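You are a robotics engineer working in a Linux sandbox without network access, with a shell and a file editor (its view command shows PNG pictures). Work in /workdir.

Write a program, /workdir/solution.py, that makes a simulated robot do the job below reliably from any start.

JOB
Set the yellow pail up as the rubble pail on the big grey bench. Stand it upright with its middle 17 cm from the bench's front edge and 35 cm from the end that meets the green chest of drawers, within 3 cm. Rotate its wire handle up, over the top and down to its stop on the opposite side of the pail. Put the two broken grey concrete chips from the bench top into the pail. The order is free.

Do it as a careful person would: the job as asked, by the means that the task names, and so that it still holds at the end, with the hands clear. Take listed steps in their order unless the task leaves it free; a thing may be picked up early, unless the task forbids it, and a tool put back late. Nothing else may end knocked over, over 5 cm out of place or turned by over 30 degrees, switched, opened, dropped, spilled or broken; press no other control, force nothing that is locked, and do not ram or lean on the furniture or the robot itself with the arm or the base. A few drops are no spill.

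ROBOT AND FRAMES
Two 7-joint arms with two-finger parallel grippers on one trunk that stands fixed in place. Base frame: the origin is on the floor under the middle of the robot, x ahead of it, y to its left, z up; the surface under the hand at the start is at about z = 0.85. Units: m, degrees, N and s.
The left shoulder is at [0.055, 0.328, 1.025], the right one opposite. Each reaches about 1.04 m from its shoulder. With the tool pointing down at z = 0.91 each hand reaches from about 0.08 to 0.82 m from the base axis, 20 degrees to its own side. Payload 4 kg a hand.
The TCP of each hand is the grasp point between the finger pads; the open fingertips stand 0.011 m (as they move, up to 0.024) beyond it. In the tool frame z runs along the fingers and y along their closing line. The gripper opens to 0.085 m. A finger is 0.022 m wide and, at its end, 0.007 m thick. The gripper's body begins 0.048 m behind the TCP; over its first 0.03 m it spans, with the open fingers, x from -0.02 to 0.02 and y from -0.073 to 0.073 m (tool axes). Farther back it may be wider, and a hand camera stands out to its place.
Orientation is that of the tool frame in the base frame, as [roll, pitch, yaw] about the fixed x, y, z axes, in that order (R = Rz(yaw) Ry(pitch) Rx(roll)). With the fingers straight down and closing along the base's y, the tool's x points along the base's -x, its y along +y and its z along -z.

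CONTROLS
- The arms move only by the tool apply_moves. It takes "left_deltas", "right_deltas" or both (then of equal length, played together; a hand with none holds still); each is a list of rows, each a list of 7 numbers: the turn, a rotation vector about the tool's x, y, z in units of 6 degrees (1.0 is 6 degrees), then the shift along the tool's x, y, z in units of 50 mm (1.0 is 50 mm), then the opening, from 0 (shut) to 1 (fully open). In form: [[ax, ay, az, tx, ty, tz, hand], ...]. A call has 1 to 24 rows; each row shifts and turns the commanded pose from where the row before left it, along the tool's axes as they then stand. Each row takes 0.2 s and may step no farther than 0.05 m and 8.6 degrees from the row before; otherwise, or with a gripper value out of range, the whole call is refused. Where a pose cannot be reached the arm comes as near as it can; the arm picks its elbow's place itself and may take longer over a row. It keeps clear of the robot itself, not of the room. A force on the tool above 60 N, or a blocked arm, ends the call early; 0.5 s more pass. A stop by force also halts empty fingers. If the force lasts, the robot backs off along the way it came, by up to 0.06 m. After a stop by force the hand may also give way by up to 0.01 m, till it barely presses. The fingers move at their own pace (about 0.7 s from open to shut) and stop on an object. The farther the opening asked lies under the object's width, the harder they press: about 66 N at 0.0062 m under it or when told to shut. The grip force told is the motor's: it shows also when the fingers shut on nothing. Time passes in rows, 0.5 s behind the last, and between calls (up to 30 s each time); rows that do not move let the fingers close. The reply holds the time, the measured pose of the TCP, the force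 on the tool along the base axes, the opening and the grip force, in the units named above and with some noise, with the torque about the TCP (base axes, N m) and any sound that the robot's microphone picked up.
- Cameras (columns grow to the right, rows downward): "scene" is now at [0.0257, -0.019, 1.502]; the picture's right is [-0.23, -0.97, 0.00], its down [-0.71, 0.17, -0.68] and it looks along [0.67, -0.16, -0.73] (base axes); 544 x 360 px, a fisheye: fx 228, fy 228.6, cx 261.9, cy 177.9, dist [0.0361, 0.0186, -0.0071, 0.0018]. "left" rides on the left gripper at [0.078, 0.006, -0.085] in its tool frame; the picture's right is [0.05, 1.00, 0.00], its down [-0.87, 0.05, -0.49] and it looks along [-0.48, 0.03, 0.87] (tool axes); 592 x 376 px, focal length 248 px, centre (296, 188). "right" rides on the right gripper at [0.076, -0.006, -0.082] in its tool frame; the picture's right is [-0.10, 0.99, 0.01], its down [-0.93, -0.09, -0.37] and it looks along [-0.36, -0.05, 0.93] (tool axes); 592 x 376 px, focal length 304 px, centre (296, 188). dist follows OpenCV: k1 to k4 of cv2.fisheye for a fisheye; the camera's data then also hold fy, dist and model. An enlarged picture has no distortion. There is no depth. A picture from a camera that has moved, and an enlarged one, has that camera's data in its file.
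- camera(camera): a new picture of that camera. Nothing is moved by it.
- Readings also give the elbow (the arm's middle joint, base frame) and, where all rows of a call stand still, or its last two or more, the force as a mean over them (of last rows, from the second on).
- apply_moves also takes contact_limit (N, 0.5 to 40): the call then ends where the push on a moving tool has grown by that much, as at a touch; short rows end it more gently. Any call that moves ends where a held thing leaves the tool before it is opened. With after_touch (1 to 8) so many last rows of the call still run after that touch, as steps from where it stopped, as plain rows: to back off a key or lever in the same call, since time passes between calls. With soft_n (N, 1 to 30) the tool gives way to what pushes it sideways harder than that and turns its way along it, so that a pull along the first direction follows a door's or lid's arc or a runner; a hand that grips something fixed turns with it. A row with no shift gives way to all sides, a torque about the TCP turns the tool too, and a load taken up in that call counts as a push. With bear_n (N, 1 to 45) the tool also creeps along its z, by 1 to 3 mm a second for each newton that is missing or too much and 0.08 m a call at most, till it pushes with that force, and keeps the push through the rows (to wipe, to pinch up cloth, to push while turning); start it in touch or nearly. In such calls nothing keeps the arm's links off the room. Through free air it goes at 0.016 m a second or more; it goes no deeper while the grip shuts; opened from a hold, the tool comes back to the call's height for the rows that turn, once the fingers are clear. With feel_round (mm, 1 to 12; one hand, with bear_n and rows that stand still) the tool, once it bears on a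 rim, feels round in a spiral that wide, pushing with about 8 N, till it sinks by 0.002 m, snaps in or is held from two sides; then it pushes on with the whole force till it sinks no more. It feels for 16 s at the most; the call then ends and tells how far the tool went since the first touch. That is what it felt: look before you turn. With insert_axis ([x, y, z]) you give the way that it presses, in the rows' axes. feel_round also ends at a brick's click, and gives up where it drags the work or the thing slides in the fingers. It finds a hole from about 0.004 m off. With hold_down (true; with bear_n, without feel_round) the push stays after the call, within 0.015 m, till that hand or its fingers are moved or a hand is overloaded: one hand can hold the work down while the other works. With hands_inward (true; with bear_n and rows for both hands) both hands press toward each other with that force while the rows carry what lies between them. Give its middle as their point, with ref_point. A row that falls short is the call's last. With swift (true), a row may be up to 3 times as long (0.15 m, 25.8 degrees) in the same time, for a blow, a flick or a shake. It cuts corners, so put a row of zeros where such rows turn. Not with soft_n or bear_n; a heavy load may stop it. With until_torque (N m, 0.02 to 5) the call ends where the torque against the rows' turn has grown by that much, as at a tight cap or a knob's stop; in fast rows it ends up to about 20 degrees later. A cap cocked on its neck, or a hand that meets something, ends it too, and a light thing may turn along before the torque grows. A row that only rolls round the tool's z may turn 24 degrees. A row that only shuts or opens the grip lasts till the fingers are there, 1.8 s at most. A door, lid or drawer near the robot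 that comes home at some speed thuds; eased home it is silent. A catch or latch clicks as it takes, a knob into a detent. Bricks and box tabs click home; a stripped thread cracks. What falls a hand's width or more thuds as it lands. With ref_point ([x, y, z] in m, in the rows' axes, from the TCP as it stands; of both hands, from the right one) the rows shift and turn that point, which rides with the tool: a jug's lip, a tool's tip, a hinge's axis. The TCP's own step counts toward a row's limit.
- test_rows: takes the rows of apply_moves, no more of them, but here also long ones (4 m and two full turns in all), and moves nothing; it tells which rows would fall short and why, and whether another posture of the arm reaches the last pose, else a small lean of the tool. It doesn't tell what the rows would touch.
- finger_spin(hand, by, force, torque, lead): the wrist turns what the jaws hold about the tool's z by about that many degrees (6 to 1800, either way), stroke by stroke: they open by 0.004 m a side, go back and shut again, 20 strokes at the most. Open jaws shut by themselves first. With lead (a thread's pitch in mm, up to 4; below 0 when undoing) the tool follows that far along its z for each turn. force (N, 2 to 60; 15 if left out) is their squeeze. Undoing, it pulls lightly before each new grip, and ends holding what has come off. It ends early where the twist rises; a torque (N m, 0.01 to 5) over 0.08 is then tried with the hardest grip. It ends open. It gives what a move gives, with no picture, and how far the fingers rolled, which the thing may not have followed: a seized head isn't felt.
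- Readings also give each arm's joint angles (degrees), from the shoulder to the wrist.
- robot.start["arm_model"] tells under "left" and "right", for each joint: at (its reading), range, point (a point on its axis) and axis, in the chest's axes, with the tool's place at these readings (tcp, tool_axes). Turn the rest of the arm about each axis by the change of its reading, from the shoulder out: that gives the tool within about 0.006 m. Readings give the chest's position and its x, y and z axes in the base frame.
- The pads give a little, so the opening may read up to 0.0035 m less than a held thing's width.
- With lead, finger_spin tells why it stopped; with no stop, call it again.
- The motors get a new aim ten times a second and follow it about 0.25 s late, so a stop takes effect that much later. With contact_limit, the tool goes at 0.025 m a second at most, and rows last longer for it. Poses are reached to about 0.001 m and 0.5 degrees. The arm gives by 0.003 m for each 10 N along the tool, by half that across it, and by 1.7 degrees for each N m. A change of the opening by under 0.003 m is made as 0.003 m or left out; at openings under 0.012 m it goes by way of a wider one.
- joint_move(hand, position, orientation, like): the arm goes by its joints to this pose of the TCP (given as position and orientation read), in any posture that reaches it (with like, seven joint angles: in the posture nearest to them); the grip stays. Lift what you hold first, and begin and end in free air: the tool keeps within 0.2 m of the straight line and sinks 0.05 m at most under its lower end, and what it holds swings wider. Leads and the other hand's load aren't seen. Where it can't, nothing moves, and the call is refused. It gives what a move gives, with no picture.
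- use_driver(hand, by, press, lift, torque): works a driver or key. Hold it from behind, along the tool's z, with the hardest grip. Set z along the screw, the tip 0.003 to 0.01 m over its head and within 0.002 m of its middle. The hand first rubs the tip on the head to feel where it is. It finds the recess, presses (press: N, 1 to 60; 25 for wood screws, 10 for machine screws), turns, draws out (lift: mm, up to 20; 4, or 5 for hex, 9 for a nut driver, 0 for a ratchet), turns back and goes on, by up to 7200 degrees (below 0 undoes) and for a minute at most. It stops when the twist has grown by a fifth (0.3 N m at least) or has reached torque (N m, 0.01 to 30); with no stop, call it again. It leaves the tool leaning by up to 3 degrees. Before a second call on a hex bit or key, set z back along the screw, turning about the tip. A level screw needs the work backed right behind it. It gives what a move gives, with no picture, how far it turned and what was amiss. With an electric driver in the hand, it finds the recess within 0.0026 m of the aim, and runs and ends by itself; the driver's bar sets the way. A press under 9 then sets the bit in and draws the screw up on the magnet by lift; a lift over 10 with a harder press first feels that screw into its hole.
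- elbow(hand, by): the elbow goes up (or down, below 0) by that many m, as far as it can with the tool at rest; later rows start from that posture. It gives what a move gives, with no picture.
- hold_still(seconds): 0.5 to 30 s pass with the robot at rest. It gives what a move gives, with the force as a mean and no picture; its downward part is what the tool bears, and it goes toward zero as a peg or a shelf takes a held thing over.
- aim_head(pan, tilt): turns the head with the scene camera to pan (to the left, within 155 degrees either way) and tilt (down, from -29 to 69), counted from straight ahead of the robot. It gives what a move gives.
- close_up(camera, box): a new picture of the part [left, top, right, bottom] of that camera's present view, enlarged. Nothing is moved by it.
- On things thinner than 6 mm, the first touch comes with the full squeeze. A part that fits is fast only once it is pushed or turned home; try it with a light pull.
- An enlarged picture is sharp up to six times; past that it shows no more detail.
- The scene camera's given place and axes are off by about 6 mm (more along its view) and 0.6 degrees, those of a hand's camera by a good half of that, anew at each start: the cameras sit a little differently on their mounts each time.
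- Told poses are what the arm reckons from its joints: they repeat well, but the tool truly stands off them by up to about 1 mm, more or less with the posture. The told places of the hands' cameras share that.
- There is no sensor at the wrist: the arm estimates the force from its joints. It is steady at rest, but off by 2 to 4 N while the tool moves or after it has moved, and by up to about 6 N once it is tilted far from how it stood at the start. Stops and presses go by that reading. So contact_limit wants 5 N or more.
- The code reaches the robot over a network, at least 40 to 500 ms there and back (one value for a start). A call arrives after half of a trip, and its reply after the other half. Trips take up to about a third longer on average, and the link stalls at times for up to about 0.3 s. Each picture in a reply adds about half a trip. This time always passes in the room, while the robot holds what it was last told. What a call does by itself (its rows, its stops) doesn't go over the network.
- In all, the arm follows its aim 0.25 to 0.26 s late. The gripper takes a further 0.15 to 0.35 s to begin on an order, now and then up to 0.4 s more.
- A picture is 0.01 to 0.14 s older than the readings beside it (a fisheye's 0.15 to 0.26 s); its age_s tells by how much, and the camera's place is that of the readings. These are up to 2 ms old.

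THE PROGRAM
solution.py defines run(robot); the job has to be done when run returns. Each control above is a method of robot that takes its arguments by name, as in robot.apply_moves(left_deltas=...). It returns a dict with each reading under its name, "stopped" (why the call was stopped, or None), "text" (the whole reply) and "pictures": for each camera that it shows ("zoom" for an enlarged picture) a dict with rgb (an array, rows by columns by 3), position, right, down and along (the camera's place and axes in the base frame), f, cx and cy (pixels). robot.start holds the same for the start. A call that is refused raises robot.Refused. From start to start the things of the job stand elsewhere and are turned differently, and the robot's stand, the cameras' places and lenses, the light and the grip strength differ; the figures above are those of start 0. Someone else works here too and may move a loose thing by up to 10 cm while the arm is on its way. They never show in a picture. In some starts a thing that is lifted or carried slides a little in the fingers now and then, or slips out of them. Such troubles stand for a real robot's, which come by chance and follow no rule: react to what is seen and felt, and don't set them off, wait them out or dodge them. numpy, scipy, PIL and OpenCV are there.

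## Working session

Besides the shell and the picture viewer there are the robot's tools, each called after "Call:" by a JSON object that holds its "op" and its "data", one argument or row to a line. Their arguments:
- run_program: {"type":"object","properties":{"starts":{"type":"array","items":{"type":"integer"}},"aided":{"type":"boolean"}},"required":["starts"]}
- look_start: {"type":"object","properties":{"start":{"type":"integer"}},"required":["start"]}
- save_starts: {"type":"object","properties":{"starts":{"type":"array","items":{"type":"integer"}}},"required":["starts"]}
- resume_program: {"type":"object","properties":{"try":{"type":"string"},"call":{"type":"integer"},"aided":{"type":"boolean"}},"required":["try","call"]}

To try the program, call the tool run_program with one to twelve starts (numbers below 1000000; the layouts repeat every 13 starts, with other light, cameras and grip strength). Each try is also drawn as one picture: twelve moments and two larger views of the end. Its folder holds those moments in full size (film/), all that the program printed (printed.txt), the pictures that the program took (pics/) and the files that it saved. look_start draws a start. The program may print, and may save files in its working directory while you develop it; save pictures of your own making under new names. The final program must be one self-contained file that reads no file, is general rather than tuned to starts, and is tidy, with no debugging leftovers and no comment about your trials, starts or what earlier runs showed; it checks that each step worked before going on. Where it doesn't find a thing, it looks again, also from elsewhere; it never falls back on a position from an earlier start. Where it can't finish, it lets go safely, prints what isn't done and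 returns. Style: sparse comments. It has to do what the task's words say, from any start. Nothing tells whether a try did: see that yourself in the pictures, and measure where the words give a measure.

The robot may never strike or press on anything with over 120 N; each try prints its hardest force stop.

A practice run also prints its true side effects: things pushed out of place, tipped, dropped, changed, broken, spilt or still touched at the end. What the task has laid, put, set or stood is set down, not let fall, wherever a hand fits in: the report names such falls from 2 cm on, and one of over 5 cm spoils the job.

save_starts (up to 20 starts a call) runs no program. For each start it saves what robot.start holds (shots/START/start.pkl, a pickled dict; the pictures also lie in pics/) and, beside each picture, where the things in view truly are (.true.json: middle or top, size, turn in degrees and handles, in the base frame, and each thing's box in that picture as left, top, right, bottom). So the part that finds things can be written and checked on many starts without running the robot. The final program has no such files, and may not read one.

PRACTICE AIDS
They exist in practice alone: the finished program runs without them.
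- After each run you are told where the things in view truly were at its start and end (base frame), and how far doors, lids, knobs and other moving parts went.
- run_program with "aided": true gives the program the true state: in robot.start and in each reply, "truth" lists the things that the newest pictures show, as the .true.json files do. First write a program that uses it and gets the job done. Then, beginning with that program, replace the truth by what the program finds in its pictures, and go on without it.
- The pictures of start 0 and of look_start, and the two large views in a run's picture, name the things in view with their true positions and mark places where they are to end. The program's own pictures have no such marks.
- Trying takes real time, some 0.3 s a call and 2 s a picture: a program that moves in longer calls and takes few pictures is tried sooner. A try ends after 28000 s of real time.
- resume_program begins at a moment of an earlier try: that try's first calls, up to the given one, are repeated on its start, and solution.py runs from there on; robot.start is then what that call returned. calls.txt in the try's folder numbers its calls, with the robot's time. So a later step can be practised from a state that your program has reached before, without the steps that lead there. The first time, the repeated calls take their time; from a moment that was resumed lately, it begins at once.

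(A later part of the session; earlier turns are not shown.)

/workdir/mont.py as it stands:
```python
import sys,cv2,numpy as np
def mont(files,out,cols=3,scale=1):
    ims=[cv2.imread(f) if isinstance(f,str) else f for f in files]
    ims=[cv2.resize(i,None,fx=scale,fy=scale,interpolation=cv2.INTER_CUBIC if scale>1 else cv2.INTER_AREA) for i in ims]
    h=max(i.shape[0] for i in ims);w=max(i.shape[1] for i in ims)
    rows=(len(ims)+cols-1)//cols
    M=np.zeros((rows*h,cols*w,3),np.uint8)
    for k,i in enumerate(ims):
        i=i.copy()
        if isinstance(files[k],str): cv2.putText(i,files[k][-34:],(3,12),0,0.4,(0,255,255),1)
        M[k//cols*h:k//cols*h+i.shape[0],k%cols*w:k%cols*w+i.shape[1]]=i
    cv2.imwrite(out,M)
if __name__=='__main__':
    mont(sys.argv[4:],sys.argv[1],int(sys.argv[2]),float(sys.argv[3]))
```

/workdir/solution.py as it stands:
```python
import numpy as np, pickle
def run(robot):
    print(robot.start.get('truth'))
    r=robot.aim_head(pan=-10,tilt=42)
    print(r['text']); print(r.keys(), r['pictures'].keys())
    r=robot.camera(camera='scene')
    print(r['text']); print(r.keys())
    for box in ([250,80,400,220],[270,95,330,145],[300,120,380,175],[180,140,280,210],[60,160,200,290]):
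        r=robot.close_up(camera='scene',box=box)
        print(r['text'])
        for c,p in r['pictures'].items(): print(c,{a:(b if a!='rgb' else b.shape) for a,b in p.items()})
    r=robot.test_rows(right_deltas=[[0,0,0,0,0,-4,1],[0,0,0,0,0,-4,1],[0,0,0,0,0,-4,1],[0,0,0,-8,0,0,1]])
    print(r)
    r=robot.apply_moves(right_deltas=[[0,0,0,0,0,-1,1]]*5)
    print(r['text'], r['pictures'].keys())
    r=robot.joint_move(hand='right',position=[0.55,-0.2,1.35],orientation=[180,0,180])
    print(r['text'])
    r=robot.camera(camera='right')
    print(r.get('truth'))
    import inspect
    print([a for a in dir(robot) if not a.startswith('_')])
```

View /workdir/v/a.png

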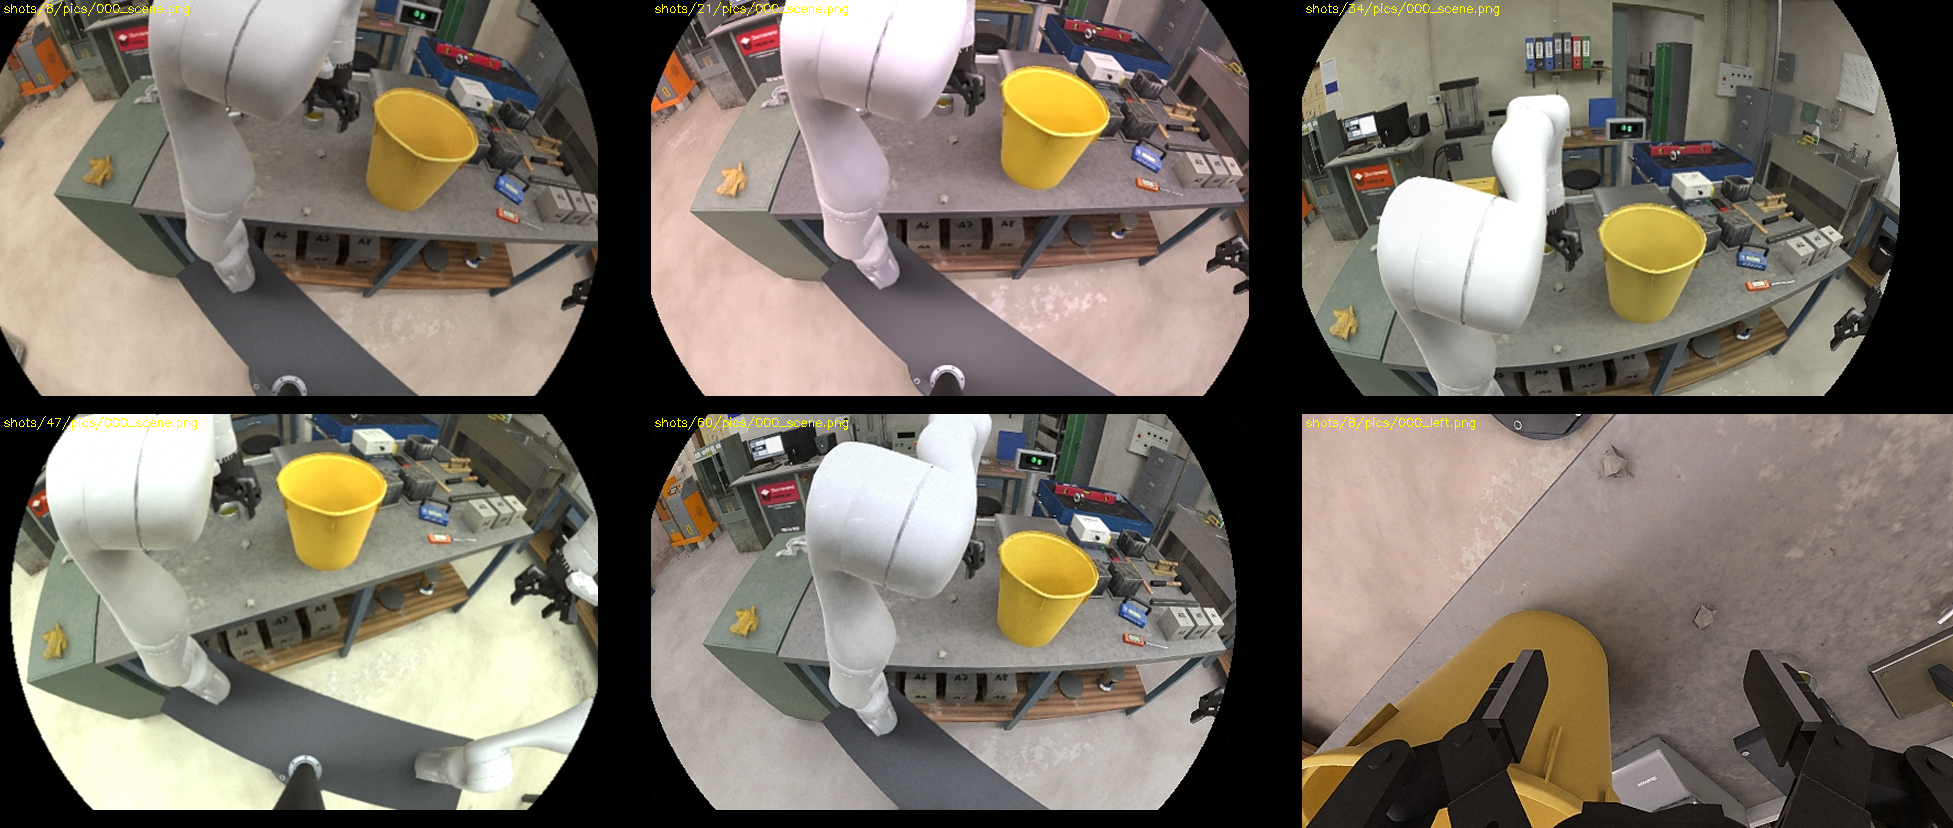

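```bash
cd /workdir
python3 - <<'E'
import pickle,numpy as np
from scipy.spatial.transform import Rotation as Ro
np.set_printoptions(precision=4,suppress=True)
for s in (0,1):
  d=pickle.load(open(f'shots/{s}/start.pkl','rb'))
  for h in ('left','right'):
    m=d['arm_model'][h]
    R=np.eye(3);t=np.zeros(3)
    print(h)
    for a,p,q in zip(m['axis'],m['point'],m['at']):
        a=np.array(a);p=np.array(p)
        print(R@a,R@p+t)
        Q=Ro.from_rotvec(-np.radians(q)*a/np.linalg.norm(a)).as_matrix()
        t=R@(p-Q@p)+t;R=R@Q
    print(R@m['tcp']+t);print(R@np.array(m['tool_axes']).T)
E
python3 mont.py v/a.png 3 1 shots/{2,5,7,11,4,9}/pics/000_right.png
```

```text
left
[ 0.  0. -1.] [ 0.06    0.33   -0.1284]
[-0.  1.  0.] [0.06   0.3354 0.    ]
[-0.0001 -0.      1.    ] [0.06   0.3418 0.2104]
[0.     0.9999 0.    ] [0.06   0.3353 0.4207]
[-0. -0.  1.] [0.06   0.329  0.6292]
[-0.0001  1.      0.    ] [0.0599 0.3288 0.7352]
[-0.0001 -0.      1.    ] [0.0599 0.3286 0.9027]
[0.0599 0.3286 1.0447]
[[-1.      0.     -0.0001]
 [-0.     -1.     -0.    ]
 [-0.0001 -0.      1.    ]]
right
[0. 0. 1.] [ 0.06   -0.33   -0.1284]
[0. 1. 0.] [ 0.0599 -0.3354  0.    ]
[-0.     -0.0001 -1.    ] [ 0.06   -0.3417  0.2104]
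[ 0.0001  1.     -0.0002] [ 0.06   -0.3354  0.4207]
[-0.     -0.0002 -1.    ] [ 0.06   -0.3289  0.6292]
[ 0.0001  1.     -0.0001] [ 0.06   -0.3287  0.7351]
[ 0.0001 -0.0001 -1.    ] [ 0.06   -0.3285  0.9026]
[ 0.0601 -0.3285  1.0446]
[[-1.     -0.0002 -0.0001]
 [ 0.0002 -1.      0.0001]
 [-0.0001  0.0001  1.    ]]
left
[ 0.  0. -1.] [ 0.06    0.33   -0.1284]
[-0.0001  1.      0.    ] [0.06   0.3354 0.    ]
[-0.0001  0.      1.    ] [0.06   0.3417 0.2103]
[-0.0002  1.     -0.    ] [0.06   0.3354 0.4207]
[-0.0001 -0.0001  1.    ] [0.0599 0.329  0.6292]
[-0.0002  1.      0.    ] [0.0599 0.3288 0.7352]
[-0.0002 -0.      1.    ] [0.06   0.3286 0.9027]
[0.0599 0.3287 1.0447]
[[-1.      0.     -0.0002]
 [-0.     -1.     -0.    ]
 [-0.0002 -0.      1.    ]]
right
[0. 0. 1.] [ 0.06   -0.33   -0.1284]
[-0.  1.  0.] [ 0.06   -0.3354  0.    ]
[ 0.0001 -0.     -1.    ] [ 0.0599 -0.3418  0.2104]
[-0.0001  1.     -0.    ] [ 0.06   -0.3353  0.4207]
[-0.  0. -1.] [ 0.06   -0.329   0.6291]
[ 0.  1. -0.] [ 0.06   -0.3288  0.735 ]
[-0.0001 -0.     -1.    ] [ 0.0599 -0.3286  0.9024]
[ 0.0599 -0.3286  1.0445]
[[-1.      0.0001  0.0001]
 [-0.0001 -1.      0.    ]
 [ 0.0001  0.      1.    ]]
```

View /workdir/v/a.png

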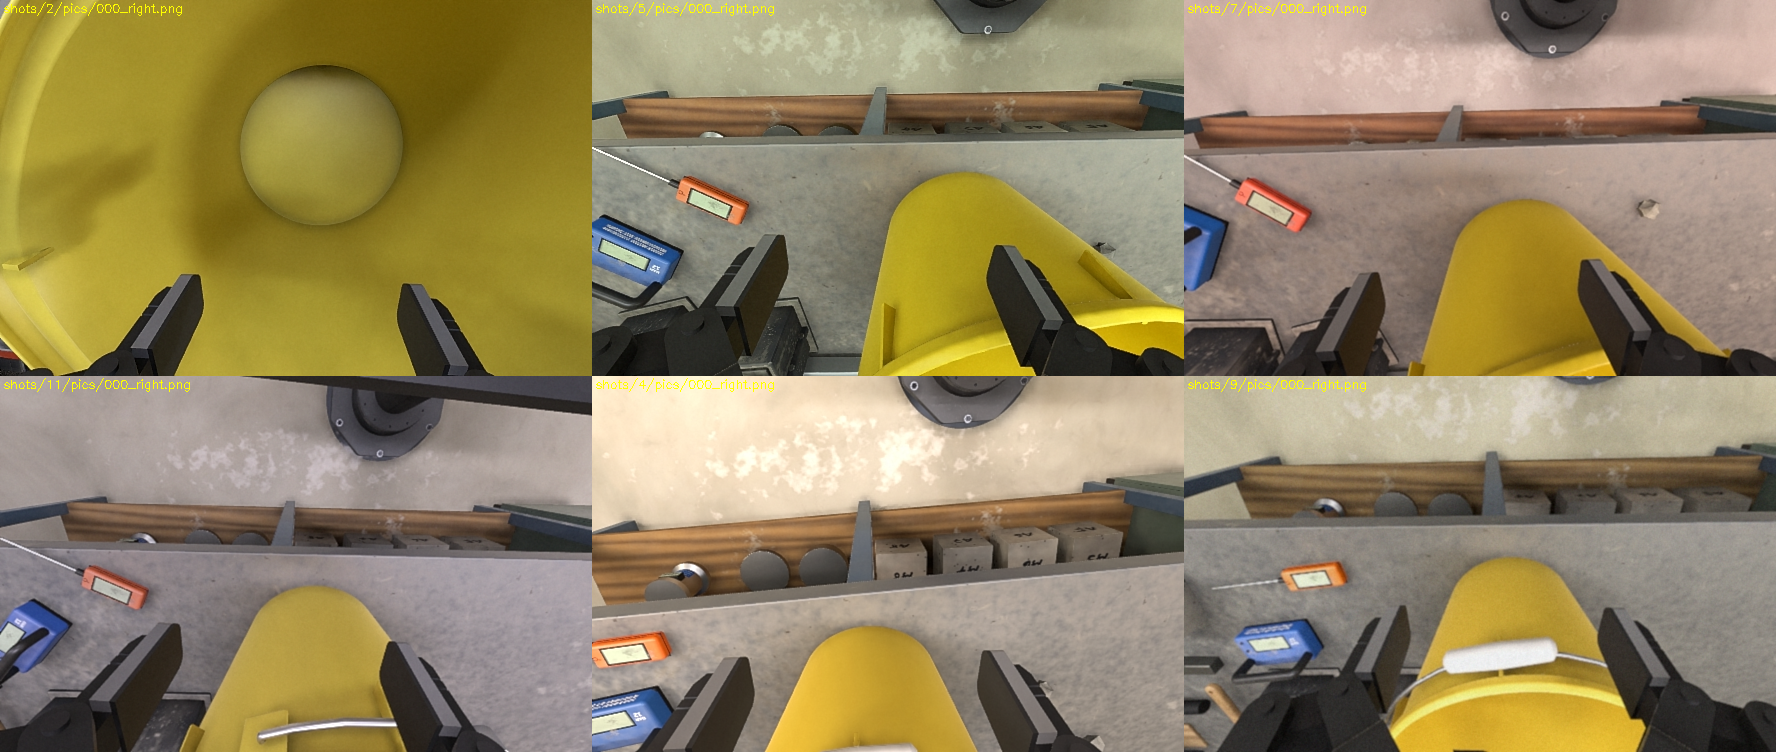

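```bash
cd /workdir && mkdir -p dev && cat > dev/base.py <<'E'
import numpy as np
import cv2
from scipy.spatial.transform import Rotation

UP = np.array([0.0, 0.0, 1.0])
SIDE = {"left": 1, "right": -1}
JAW = 0.085


def unit(v):
    return np.asarray(v, float) / np.linalg.norm(v)


def heading(deg):
    return np.array([np.cos(np.radians(deg)), np.sin(np.radians(deg)), 0.0])


def bearing(v):
    return float(np.degrees(np.arctan2(v[1], v[0])))


def wrap(deg):
    return (deg + 180.0) % 360.0 - 180.0


def turn(axis, deg):
    return cv2.Rodrigues(unit(axis) * np.radians(deg))[0]


def downward(deg):
    """Tool axes with the fingers down and the camera's side toward the bearing."""
    x = heading(deg)
    return np.column_stack([x, np.cross(-UP, x), -UP])


def between(a, b, step, degrees):
    rot = Rotation.from_matrix(a[1].T @ b[1]).as_rotvec()
    n = int(np.ceil(max(np.linalg.norm(b[0] - a[0]) / step, np.degrees(np.linalg.norm(rot)) / degrees, 1)))
    return [(a[0] + (b[0] - a[0]) * k / n, a[1] @ cv2.Rodrigues(rot * k / n)[0]) for k in range(1, n + 1)]


class Bot:
    def __init__(self, robot):
        self.robot = robot
        self.state = dict(robot.start)

    def note(self, reply):
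        self.state.update(reply)
        return reply

    def pose(self, hand):
        return (np.array(self.state[hand + "_position"], float),
                Rotation.from_euler("xyz", self.state[hand + "_orientation"], degrees=True).as_matrix())

    def rows(self, hand, poses, width):
        p, R = self.pose(hand)
        rows = []
        for q, S in poses:
            rot = np.degrees(Rotation.from_matrix(R.T @ S).as_rotvec()) / 6
            rows.append([*map(float, rot), *map(float, R.T @ (q - p) / 0.05), float(np.clip(width / JAW, 0, 1))])
            p, R = q, S
        return rows

    def go(self, hand, way, width, step=0.03, degrees=7.0, **options):
        poses = [self.pose(hand)]
        for pose in way:
            poses += between(poses[-1], pose, step, degrees)
        for k in range(1, len(poses), 24):
            reply = self.note(self.robot.apply_moves(**{hand + "_deltas": self.rows(hand, poses[k:k + 24], width)}, **options))
            self.log(hand, reply)
            if reply["stopped"]:
                return False
        return np.linalg.norm(self.pose(hand)[0] - way[-1][0]) < 0.008

    def grip(self, hand, width):
        reply = self.note(self.robot.apply_moves(**{hand + "_deltas": [[0] * 6 + [width / JAW]] * 3}))
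        self.log(hand, reply)
        return reply[hand + "_width"]

    def swing(self, hand, pose, like):
        r = self.note(self.robot.joint_move(hand=hand, position=[float(v) for v in pose[0]], like=[float(v) for v in like],
                  orientation=[float(v) for v in Rotation.from_matrix(pose[1]).as_euler("xyz", degrees=True)]))
        self.log(hand, r)

    def log(self, h, r):
        std = ('clock', 'left_', 'right_', 'chest', 'head pan')
        extra = [l for l in r['text'].split('\n') if not l.startswith(std) and 'allow a turn' not in l]
        print(r['clock'], h[0], r[h + '_position'], 'F', r[h + '_contact_force'], 'T', r[h + '_wrist_torque'], 'w', r[h + '_width'], r[h + '_finger_force'], 'q', [round(v) for v in r[h + '_joint angles']], extra or '')

    def truth(self, cam='scene'):
        r = self.robot.camera(camera=cam)
        T = {}
        for t in r['truth']:
            T.setdefault(t['name'], []).append(t)
        b = T.get('bucket', [{}])[0]; h = T.get('second bucket handle', [{}])[0]
        print('   TRUTH', b.get('centre'), b.get('yaw'), 'tilt', b.get('tilt'), b.get('foot_top_z'), 'handle', h.get('now'), h.get('handles'))
        return T

    def zoom(self, point, half=40):
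        P = self.robot.camera(camera='scene')['pictures']['scene']
        d = np.asarray(point) - P['position']
        self.note(self.robot.aim_head(pan=bearing(d), tilt=float(min(69, np.degrees(np.arctan2(-d[2], np.hypot(*d[:2])))))))
        return self.robot.close_up(camera='scene', box=[P['cx'] - half, P['cy'] - half, P['cx'] + half, P['cy'] + half])

    def park(self, hand):
        s = SIDE[hand]
        p, R = self.pose(hand)
        if p[2] < 1.215:
            self.go(hand, [(np.array([p[0], p[1], 1.22]), R)], JAW)
        self.swing(hand, (np.array([0.08, 0.72 * s, 1.22]), downward(87 * s)), [-87, 15, 0, 55, 0, 110, 0])
E
cat > dev/t1.py <<'E'

def run(robot):
    b = Bot(robot)
    for h in SIDE: b.park(h)
    b.note(robot.aim_head(pan=0, tilt=42))
    T = b.truth()
    P = T['bucket'][0]
    c = np.array(P['centre']); c[2] = P['foot_top_z'][1]; size = P['size'][0]
    hd = P['yaw'] - 90
    a = hd + 180 - 55
    rim = c + heading(a) * (0.465 * size - 0.004)
    R = downward(a + 90)
    R = turn(heading(a), 0) @ R
    tilt = turn(np.cross(R[:, 0], UP), 25)
    R = tilt @ R
    print(R)
    h = 'right'
    b.go(h, [(np.array([0.38, -0.6, 1.22]), R), (rim + UP * 0.09, R)], 0.06)
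    b.truth(h)
    b.go(h, [(rim - UP * 0.012, R)], 0.06, step=0.015)
    b.zoom(rim)
    b.grip(h, 0)
    b.zoom(rim)
    b.truth(h)
    b.go(h, [(rim + UP * 0.018, R)], 0, step=0.005)
    b.log(h, b.note(robot.hold_still(seconds=1)))
    b.truth(h)
    b.zoom(c - UP * 0.1, 70)
    b.log(h, b.note(robot.hold_still(seconds=5)))
    b.truth(h)
    b.go(h, [(rim - UP * 0.012, R)], 0, step=0.005)
    b.truth(h)
    b.grip(h, 0.05)
    b.go(h, [(rim + UP * 0.09, R)], 0.05)
    b.truth(h)
E
cat dev/base.py dev/t1.py > solution.py
```

```text
(no output)
```

Call:
{"op": "run_program", "data": {
  "starts": [6],
  "aided": true
}}

```text
start 6: the program ran to its end; ended at 59 s after 30 calls; force stops 0; side effects: none; picture: runs/005_start6/film.png
truly, at the start (base frame, m): bucket middle [0.637, -0.221, 0.982], turned -178.0 degrees; second bucket handle middle [0.632, -0.085, 1.09], turned to 93.0 degrees (shut 93.0, open -93.0); concrete chip middle [0.831, 0.077, 0.858], turned -48.0 degrees; concrete chip middle [0.63, -0.01, 0.857], turned 8.0 degrees; probe thermometer middle [0.541, -0.592, 0.855], turned -103.0 degrees
truly, at the end (base frame, m): bucket middle [0.64, -0.224, 0.982], turned -179.0 degrees; second bucket handle middle [0.637, -0.088, 1.09], turned to 93.0 degrees (shut 93.0, open -93.0); concrete chip middle [0.831, 0.077, 0.858], turned -48.0 degrees; concrete chip middle [0.63, -0.01, 0.857], turned 8.0 degrees; probe thermometer middle [0.541, -0.592, 0.855], turned -103.0 degrees
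truly, parts that move: second bucket handle turns from 93 (shut) to -93 (open) degrees: 93 at the start, 93 to 93 on the way, 93 at the end
2 0.1 q [110, -26, 70, 75, 26, 112, 148] 
11.1 l [0.0799, 0.7204, 1.2197] F [-0.2, 0.3, -0.9] T [-0.11, -0.15, 0.0] w 0.0852 0.0 q [-83, 12, 6, 61, -1, 107, 1] 
12.6 r [0.3733, -0.3357, 1.2195] F [-0.6, 0.2, -0.7] T [0.08, -0.18, 0.04] w 0.0852 0.0 q [114, -30, 66, 75, 30, 115, 142] 
22.4 r [0.0799, -0.7202, 1.2199] F [1.3, -0.3, -0.5] T [0.0, 0.18, -0.06] w 0.0852 0.1 q [-85, 12, 4, 60, -1, 108, 1] 
   TRUTH [0.637, -0.221, 0.982] -178.0 tilt 0 [0.845, 1.118] handle 93.0 [[0.632, -0.071, 1.09]]
[[ 5.45429642e-01 -7.98635510e-01  2.54338019e-01]
 [-7.23809582e-01 -6.01815023e-01 -3.37517951e-01]
 [ 4.22618262e-01  1.02725721e-17 -9.06307787e-01]]
29.4 r [0.5337, -0.2983, 1.2076] F [2.4, -1.1, -1.6] T [0.14, 0.06, -0.09] w 0.0604 0.1 q [-10, 20, -47, 63, 40, 99, -80] 
   TRUTH [0.637, -0.221, 0.982] -178.0 tilt 0 [0.845, 1.118] handle 93.0 [[0.632, -0.071, 1.09]]
32.0 r [0.5333, -0.2997, 1.1066] F [0.4, -0.4, -0.8] T [0.19, -0.08, -0.06] w 0.0604 0.0 q [-14, 20, -47, 83, 40, 82, -89] 
36.8 r [0.5333, -0.2992, 1.1067] F [0.1, -0.6, -1.2] T [0.35, -0.21, 0.0] w 0.0124 38.7 q [-14, 20, -47, 83, 40, 81, -89] 
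   TRUTH [0.643, -0.216, 0.982] -178.0 tilt 0 [0.845, 1.119] handle 93.0 [[0.637, -0.066, 1.09]]
41.3 r [0.5339, -0.2989, 1.1361] F [-0.5, 0.2, -1.7] T [0.0, -0.42, -0.09] w 0.0108 38.4 q [-12, 20, -46, 77, 39, 88, -86] 
43.1 r [0.5339, -0.2989, 1.1361] F [0.0, 0.0, -2.3] T [0.04, -0.39, -0.1] w 0.0108 39.3 q [-12, 20, -46, 77, 39, 88, -86] 
   TRUTH [0.631, -0.228, 0.995] -179.0 tilt 8 [0.833, 1.157] handle 93.0 [[0.639, -0.07, 1.091]]
51.4 r [0.5339, -0.2989, 1.1362] F [0.2, 0.1, -2.2] T [0.08, -0.45, -0.11] w 0.0108 39.3 q [-12, 20, -46, 77, 39, 87, -86] 
   TRUTH [0.631, -0.228, 0.995] -179.0 tilt 8 [0.833, 1.157] handle 93.0 [[0.639, -0.07, 1.091]]
53.9 r [0.5326, -0.3001, 1.1116] F [-2.0, -1.9, 7.5] T [0.61, -1.0, -0.05] w 0.012 39.2 q [-15, 19, -48, 83, 40, 82, -90] 
   TRUTH [0.642, -0.222, 0.984] -179.0 tilt 1 [0.843, 1.125] handle 93.0 [[0.643, -0.07, 1.091]]
56.8 r [0.5326, -0.2999, 1.1119] F [1.8, -1.3, -1.1] T [0.25, 0.09, 0.01] w 0.0496 0.0 q [-15, 19, -48, 84, 40, 80, -90] ["right hand out of reach, approached as far as the arm can: row 1 (row 1: the arm can't take that pose from this posture; short by 0.0 m and 3.0 degrees)"]
58.4 r [0.5327, -0.2987, 1.2013] F [1.0, -0.8, -1.2] T [0.12, 0.1, -0.01] w 0.0496 0.0 q [-10, 20, -46, 65, 39, 97, -81] 
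   TRUTH [0.64, -0.224, 0.982] -179.0 tilt 0 [0.845, 1.118] handle 93.0 [[0.637, -0.074, 1.09]]
```

```bash
cd /workdir && ls runs/005_start6/pics/*.png | xargs -n1 basename | tr '\n' ' '; cd runs/005_start6/pics; python3 /workdir/mont.py /workdir/v/a.png 3 1 *zoom.png 006_scene.png $(ls *right.png | sed -n '2p;4p')
```

```text
000_left.png 000_right.png 000_scene.png 008_scene.png 011_right.png 013_scene.png 015_zoom.png 017_scene.png 019_zoom.png 020_right.png 024_right.png 025_scene.png 027_zoom.png 030_right.png 032_right.png 036_right.png [ WARN:0@0.035] global loadsave.cpp:275 findDecoder imread_('006_scene.png'): can't open/read file: check file path/integrity
Traceback (most recent call last):
  File "/workdir/mont.py", line 14, in <module>
    mont(sys.argv[4:],sys.argv[1],int(sys.argv[2]),float(sys.argv[3]))
    ~~~~^^^^^^^^^^^^^^^^^^^^^^^^^^^^^^^^^^^^^^^^^^^^^^^^^^^^^^^^^^^^^^
  File "/workdir/mont.py", line 4, in mont
    ims=[cv2.resize(i,None,fx=scale,fy=scale,interpolation=cv2.INTER_CUBIC if scale>1 else cv2.INTER_AREA) for i in ims]
         ~~~~~~~~~~^^^^^^^^^^^^^^^^^^^^^^^^^^^^^^^^^^^^^^^^^^^^^^^^^^^^^^^^^^^^^^^^^^^^^^^^^^^^^^^^^^^^^^^
cv2.error: OpenCV(4.12.0) /io/opencv/modules/imgproc/src/resize.cpp:4208: error: (-215:Assertion failed) !ssize.empty() in function 'resize'
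```

View /workdir/v/a.png

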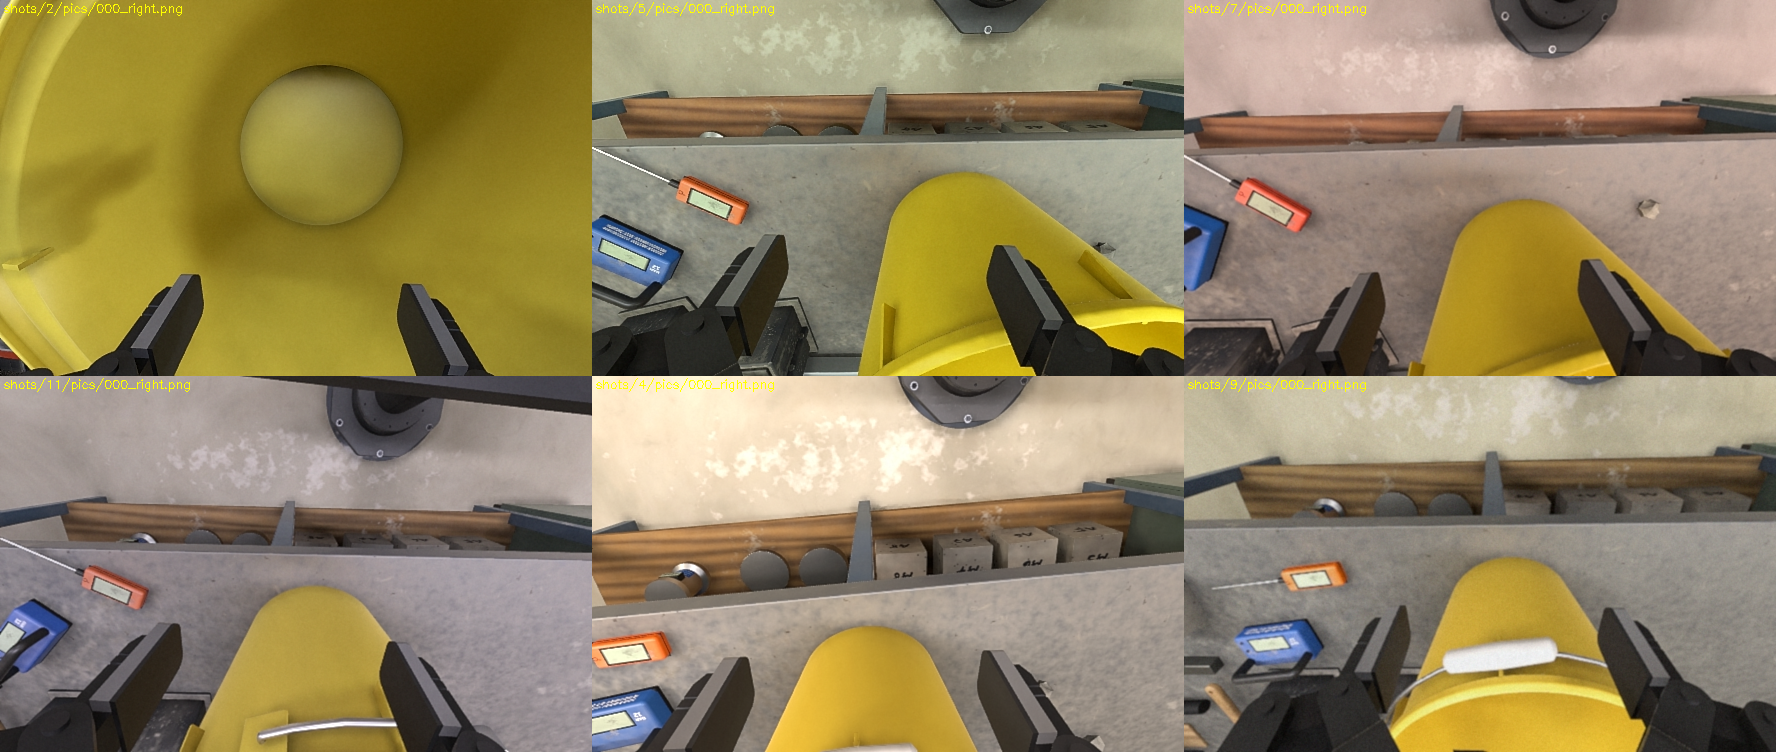

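```bash
cd /workdir/runs/005_start6/pics; python3 /workdir/mont.py /workdir/v/a.png 3 0.9 *zoom.png 008_scene.png 011_right.png 024_right.png
```

```text
(no output)
```

View /workdir/v/a.png

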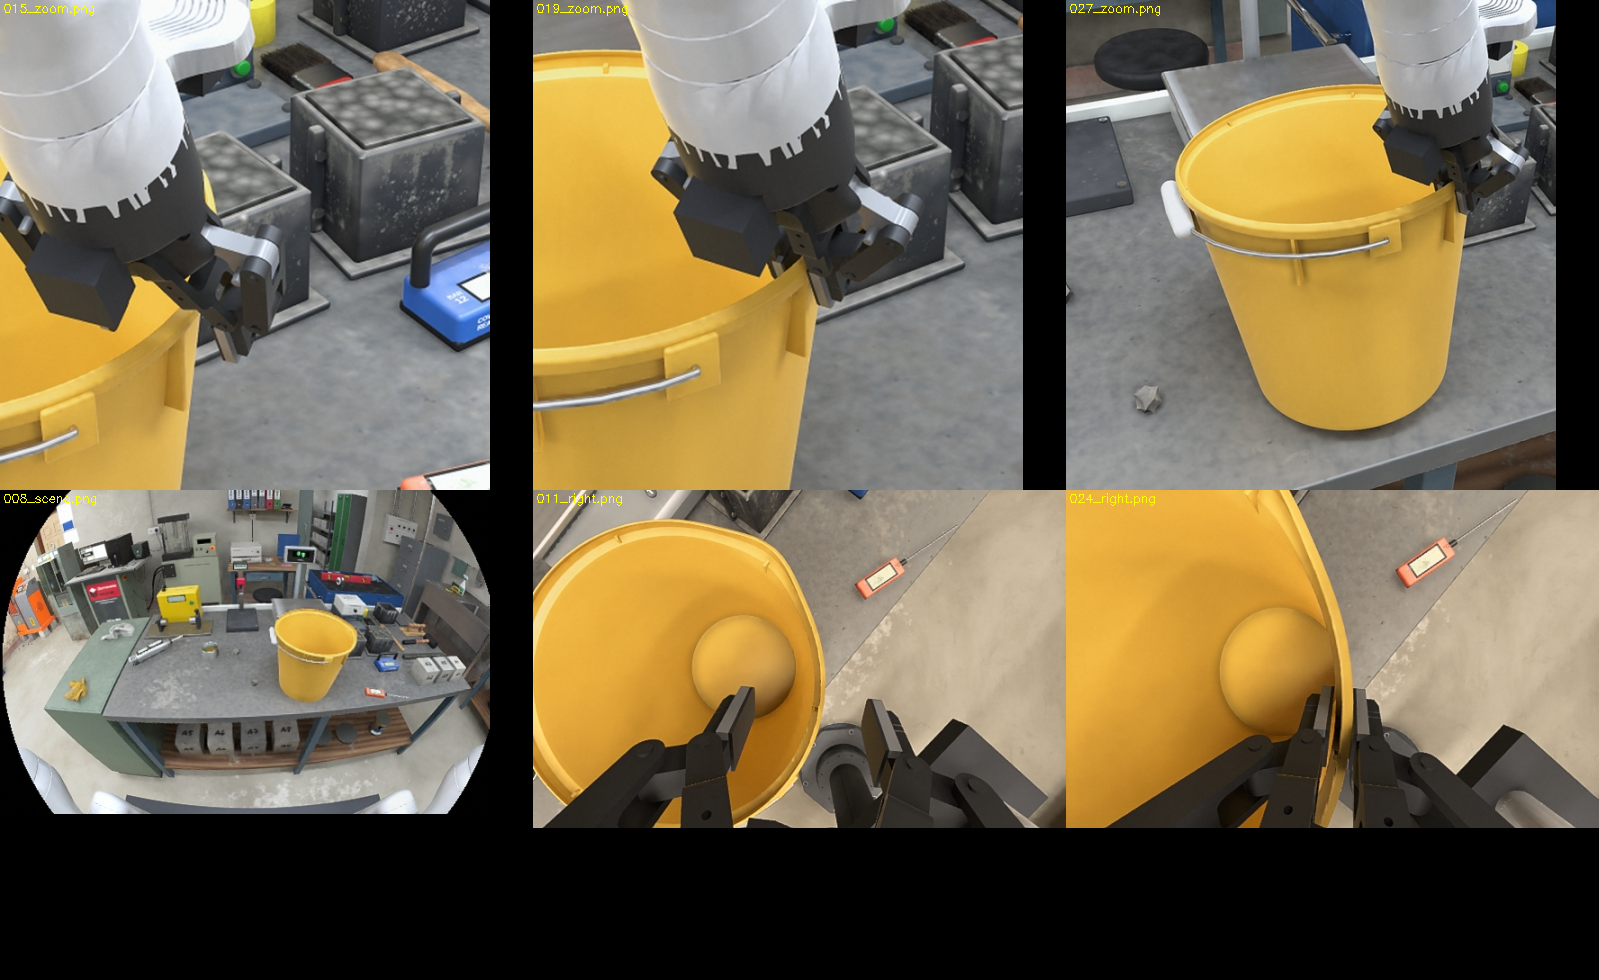

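```bash
cd /workdir && cat > dev/t2.py <<'E'

def fork(c, hd, ang, rad, off, lean, sgn):
    o = heading(hd); ax = np.cross(o, UP)
    Q = turn(ax, ang)
    r = Q @ o; n = Q @ UP
    fwd = ax * sgn
    z = -r * np.cos(np.radians(lean)) + fwd * np.sin(np.radians(lean))
    x = r * np.sin(np.radians(lean)) + fwd * np.cos(np.radians(lean))
    return c + r * rad + n * off, np.column_stack([x, np.cross(z, x), z])

def run(robot):
    b = Bot(robot)
    for h in SIDE: b.park(h)
    b.note(robot.aim_head(pan=0, tilt=42))
    T = b.truth()
    # hand outline
    eye = np.array([0.03, 0, 1.5]); p = np.array([0.55, 0.3, 1.15]); v = unit(p - eye)
    x = unit(np.cross(v, UP)); z = np.cross(x, v)
    if z[2] > 0: z = -z
    Rm = np.column_stack([x, np.cross(z, x), z])
    Rm = downward(bearing(x))
    b.go('left', [(p, Rm)], 0.035)
    b.zoom(p + UP * 0.1, 60)
    print(b.pose('left'))
    b.go('left', [(p, downward(bearing(x) + 90))], 0.035)
    b.zoom(p + UP * 0.1, 60)
    print(b.pose('left'))
    b.go('left', [(np.array([0.08, 0.72, 1.22]), downward(87))], 0.035)
    H = T['second bucket handle'][0]
    c = np.array(H['pivot']); g = np.array(H['handles'][0]); rad = np.linalg.norm(g - c); hd = bearing(g - c)
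    h = 'right'; lean = 35; sgn = 1
    f = lambda a, dr, off: fork(c, hd, a, rad + dr, off, lean, sgn)
    p0, R0 = f(0, 0.05, 0.015)
    b.go(h, [(np.array([0.42, -0.5, 1.24]), turn([0, 1, 0], -20) @ downward(0)), (np.array([0.55, -0.1, 1.26]), turn([0, 1, 0], -30) @ downward(0)), (p0 + UP * 0.13, R0), (p0, R0)], 0.08)
    b.truth(h)
    b.go(h, [f(0, 0.004, 0.015)], 0.08, step=0.01)
    b.truth(h); b.zoom(g, 30)
    b.go(h, [f(a, 0.004, 0.03) for a in (5, 10, 15, 20, 25, 30)], 0.08, step=0.01)
    b.truth(h); b.zoom(g, 30)
    b.go(h, [f(a, 0.004, 0.03) for a in (25, 20, 15)], 0.08, step=0.01)
    b.truth(h)
    b.go(h, [f(a, 0.004, 0.03) for a in (20, 30)], 0.08, step=0.01)
    b.go(h, [f(35, 0.004, 0.0)], 0.03, step=0.005)
    b.truth(h)
    b.go(h, [f(a, 0.004, 0) for a in range(40, 91, 5)], 0.03)
    b.truth(h)
    b.go(h, [f(a, 0.004, 0) for a in range(95, 156, 5)], 0.03)
    b.truth(h); b.zoom(2 * c - g, 30)
    b.grip(h, 0.06)
    b.truth(h)
E
cat dev/base.py dev/t2.py > solution.py
```

```text
(no output)
```

Call:
{"op": "run_program", "data": {
  "starts": [6],
  "aided": true
}}

```text
start 6: the program ran to its end; ended at 82 s after 42 calls; force stops 0; side effects: bucket tipped; bucket is still touched; picture: runs/006_start6/film.png
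truly, at the start (base frame, m): bucket middle [0.637, -0.221, 0.982], turned -178.0 degrees; second bucket handle middle [0.632, -0.085, 1.09], turned to 93.0 degrees (shut 93.0, open -93.0); concrete chip middle [0.831, 0.077, 0.858], turned -48.0 degrees; concrete chip middle [0.63, -0.01, 0.857], turned 8.0 degrees; probe thermometer middle [0.541, -0.592, 0.855], turned -103.0 degrees
truly, at the end (base frame, m): bucket middle [0.64, -0.31, 0.985], turned 168.0 degrees; main bench top [0.898, -0.295, 0.845], turned -87.0 degrees; second bucket handle middle [0.637, -0.377, 1.146], turned to 93.0 degrees (shut 93.0, open -93.0); concrete chip middle [0.831, 0.077, 0.858], turned -48.0 degrees; concrete chip middle [0.63, -0.01, 0.857], turned 8.0 degrees; probe thermometer middle [0.541, -0.592, 0.855], turned -103.0 degrees; cover meter middle [0.726, -0.677, 0.888], turned -86.0 degrees
truly, parts that move: second bucket handle turns from 93 (shut) to -93 (open) degrees: 93 at the start, 66.9 to 93 on the way, 93 at the end; bench scale tare button slides from 0 (shut) to 2 (open) mm: -0 at the start, -0 to -0 on the way, -0 at the end
01, -8.70024792e-04],
       [-1.08420217e-19,  1.74532837e-03, -9.99998477e-01]]))
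35.0 l [0.5502, 0.3003, 1.1499] F [1.0, -0.4, -0.3] T [-0.08, 0.19, 0.11] w 0.0352 0.0 q [-9, 27, -25, 54, 11, 100, -41] 
(array([0.5501, 0.3007, 1.15  ]), array([[ 0.86949361,  0.49392715,  0.0041038 ],
       [ 0.49394111, -0.86948752, -0.00369057],
       [ 0.00174533,  0.00523596, -0.99998477]]))
42.4 l [0.0769, 0.7175, 1.2205] F [0.7, -0.8, -0.1] T [0.13, 0.12, -0.04] w 0.0352 0.0 q [-75, 12, 18, 61, -4, 107, 4] 
47.9 r [0.5065, -0.2322, 1.2534] F [-0.5, -1.0, 1.6] T [0.23, -0.21, 0.04] w 0.0804 0.0 q [-29, 6, -53, 70, 15, 81, -22] 
53.3 r [0.6303, -0.0214, 1.1117] F [4.5, -0.5, -0.4] T [0.38, -0.12, -0.49] w 0.0804 0.0 q [55, 64, 0, 45, 84, 107, -20] 
   TRUTH [0.637, -0.221, 0.982] -178.0 tilt 0 [0.845, 1.118] handle 93.0 [[0.632, -0.071, 1.09]]
55.6 r [0.6319, -0.0668, 1.1121] F [4.5, 0.1, -2.9] T [0.0, -0.35, -0.57] w 0.0804 0.0 q [53, 58, 0, 57, 83, 105, -26] 
   TRUTH [0.637, -0.221, 0.982] -178.0 tilt 0 [0.845, 1.118] handle 93.0 [[0.632, -0.071, 1.09]]
61.8 r [0.633, -0.1023, 1.1989] F [1.4, -0.6, -5.3] T [0.0, -0.21, -0.25] w 0.0804 0.3 q [45, 41, -8, 52, 70, 98, -26] 
   TRUTH [0.636, -0.202, 1.003] -178.0 tilt 14 [0.836, 1.169] handle 81.6 [[0.633, -0.091, 1.172]]
66.2 r [0.6315, -0.0799, 1.1667] F [3.8, 0.9, -3.1] T [0.13, -0.19, -0.5] w 0.0804 1.1 q [50, 49, -3, 54, 77, 101, -25] 
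   TRUTH [0.637, -0.212, 0.99] -178.0 tilt 5 [0.842, 1.137] handle 81.9 [[0.632, -0.074, 1.138]]
68.4 r [0.6344, -0.1023, 1.2006] F [3.2, 0.0, -4.6] T [-0.02, -0.05, -0.36] w 0.0804 0.3 q [45, 41, -9, 52, 71, 99, -26] 
70.0 r [0.6315, -0.0947, 1.1864] F [2.6, 0.4, 0.4] T [0.28, 0.12, -0.25] w 0.03 0.1 q [44, 40, -10, 52, 68, 98, -28] 
   TRUTH [0.639, -0.203, 1.006] -179.0 tilt 16 [0.835, 1.176] handle 82.2 [[0.638, -0.099, 1.178]]
73.5 r [0.6377, -0.2212, 1.2502] F [-1.0, 0.2, -0.3] T [0.07, -0.12, -0.01] w 0.0304 0.3 q [-1, 16, -23, 61, 18, 70, -19] 
   TRUTH [0.641, -0.244, 1.017] 179.0 tilt 31 [0.826, 1.209] handle 67.1 [[0.643, -0.216, 1.238]]
77.2 r [0.6422, -0.3594, 1.1607] F [-0.7, -0.4, -1.1] T [-0.17, 0.17, 0.03] w 0.0304 1.6 q [-56, 34, -38, 84, -56, 64, 29] 
   TRUTH [0.643, -0.313, 0.99] 177.0 tilt 70 [0.81, 1.171] handle 93.0 [[0.64, -0.363, 1.168]]
81.7 r [0.6425, -0.3604, 1.1622] F [-0.9, -1.3, 0.5] T [-0.17, 0.05, -0.05] w 0.0608 0.1 q [-56, 34, -38, 84, -55, 65, 29] 
   TRUTH [0.64, -0.31, 0.985] 168.0 tilt 74 [0.801, 1.169] handle 93.0 [[0.639, -0.373, 1.159]]
```

```bash
cd /workdir/runs/006_start6/pics; ls *.png | tr '\n' ' '; python3 /workdir/mont.py /workdir/v/a.png 3 1 $(ls *zoom.png | head -4) $(ls *right.png | sed -n '3p;4p'); head -20 ../printed.txt | cut -c1-200
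```

```text
000_left.png 000_right.png 000_scene.png 008_scene.png 011_scene.png 013_zoom.png 016_scene.png 018_zoom.png 025_right.png 027_right.png 028_scene.png 030_zoom.png 033_right.png 034_scene.png 036_zoom.png 038_right.png 042_right.png 045_right.png 047_right.png 048_scene.png 050_zoom.png 052_right.png 1.5 l [0.3732, 0.3352, 1.2203] F [-0.3, 0.3, -0.6] T [0.08, -0.19, -0.05] w 0.0852 0.1 q [110, -26, 70, 75, 26, 112, 148] 
11.1 l [0.0799, 0.7204, 1.2197] F [-0.2, 0.3, -0.9] T [-0.11, -0.15, 0.0] w 0.0852 0.0 q [-83, 12, 6, 61, -1, 107, 1] 
12.6 r [0.3733, -0.3357, 1.2195] F [-0.6, 0.2, -0.7] T [0.08, -0.18, 0.04] w 0.0852 0.0 q [114, -30, 66, 75, 30, 115, 142] 
22.4 r [0.0799, -0.7202, 1.2199] F [1.3, -0.3, -0.5] T [0.0, 0.18, -0.06] w 0.0852 0.1 q [-85, 12, 4, 60, -1, 108, 1] 
   TRUTH [0.637, -0.221, 0.982] -178.0 tilt 0 [0.845, 1.118] handle 93.0 [[0.632, -0.071, 1.09]]
29.2 l [0.5491, 0.2977, 1.1515] F [-0.3, -0.7, -0.1] T [-0.06, -0.03, -0.1] w 0.0352 0.1 q [-17, 31, -44, 53, 22, 103, 42] 
(array([0.5491, 0.298 , 1.151 ]), array([[ 4.98487740e-01, -8.66895429e-01, -1.51301949e-03],
       [-8.66896749e-01, -4.98486981e-01, -8.70024792e-04],
       [-1.08420217e-19,  1.74532837e-03, -9.99998477e-01]]))
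35.0 l [0.5502, 0.3003, 1.1499] F [1.0, -0.4, -0.3] T [-0.08, 0.19, 0.11] w 0.0352 0.0 q [-9, 27, -25, 54, 11, 100, -41] 
(array([0.5501, 0.3007, 1.15  ]), array([[ 0.86949361,  0.49392715,  0.0041038 ],
       [ 0.49394111, -0.86948752, -0.00369057],
       [ 0.00174533,  0.00523596, -0.99998477]]))
42.4 l [0.0769, 0.7175, 1.2205] F [0.7, -0.8, -0.1] T [0.13, 0.12, -0.04] w 0.0352 0.0 q [-75, 12, 18, 61, -4, 107, 4] 
47.9 r [0.5065, -0.2322, 1.2534] F [-0.5, -1.0, 1.6] T [0.23, -0.21, 0.04] w 0.0804 0.0 q [-29, 6, -53, 70, 15, 81, -22] 
53.3 r [0.6303, -0.0214, 1.1117] F [4.5, -0.5, -0.4] T [0.38, -0.12, -0.49] w 0.0804 0.0 q [55, 64, 0, 45, 84, 107, -20] 
   TRUTH [0.637, -0.221, 0.982] -178.0 tilt 0 [0.845, 1.118] handle 93.0 [[0.632, -0.071, 1.09]]
55.6 r [0.6319, -0.0668, 1.1121] F [4.5, 0.1, -2.9] T [0.0, -0.35, -0.57] w 0.0804 0.0 q [53, 58, 0, 57, 83, 105, -26] 
   TRUTH [0.637, -0.221, 0.982] -178.0 tilt 0 [0.845, 1.118] handle 93.0 [[0.632, -0.071, 1.09]]
61.8 r [0.633, -0.1023, 1.1989] F [1.4, -0.6, -5.3] T [0.0, -0.21, -0.25] w 0.0804 0.3 q [45, 41, -8, 52, 70, 98, -26] 
```

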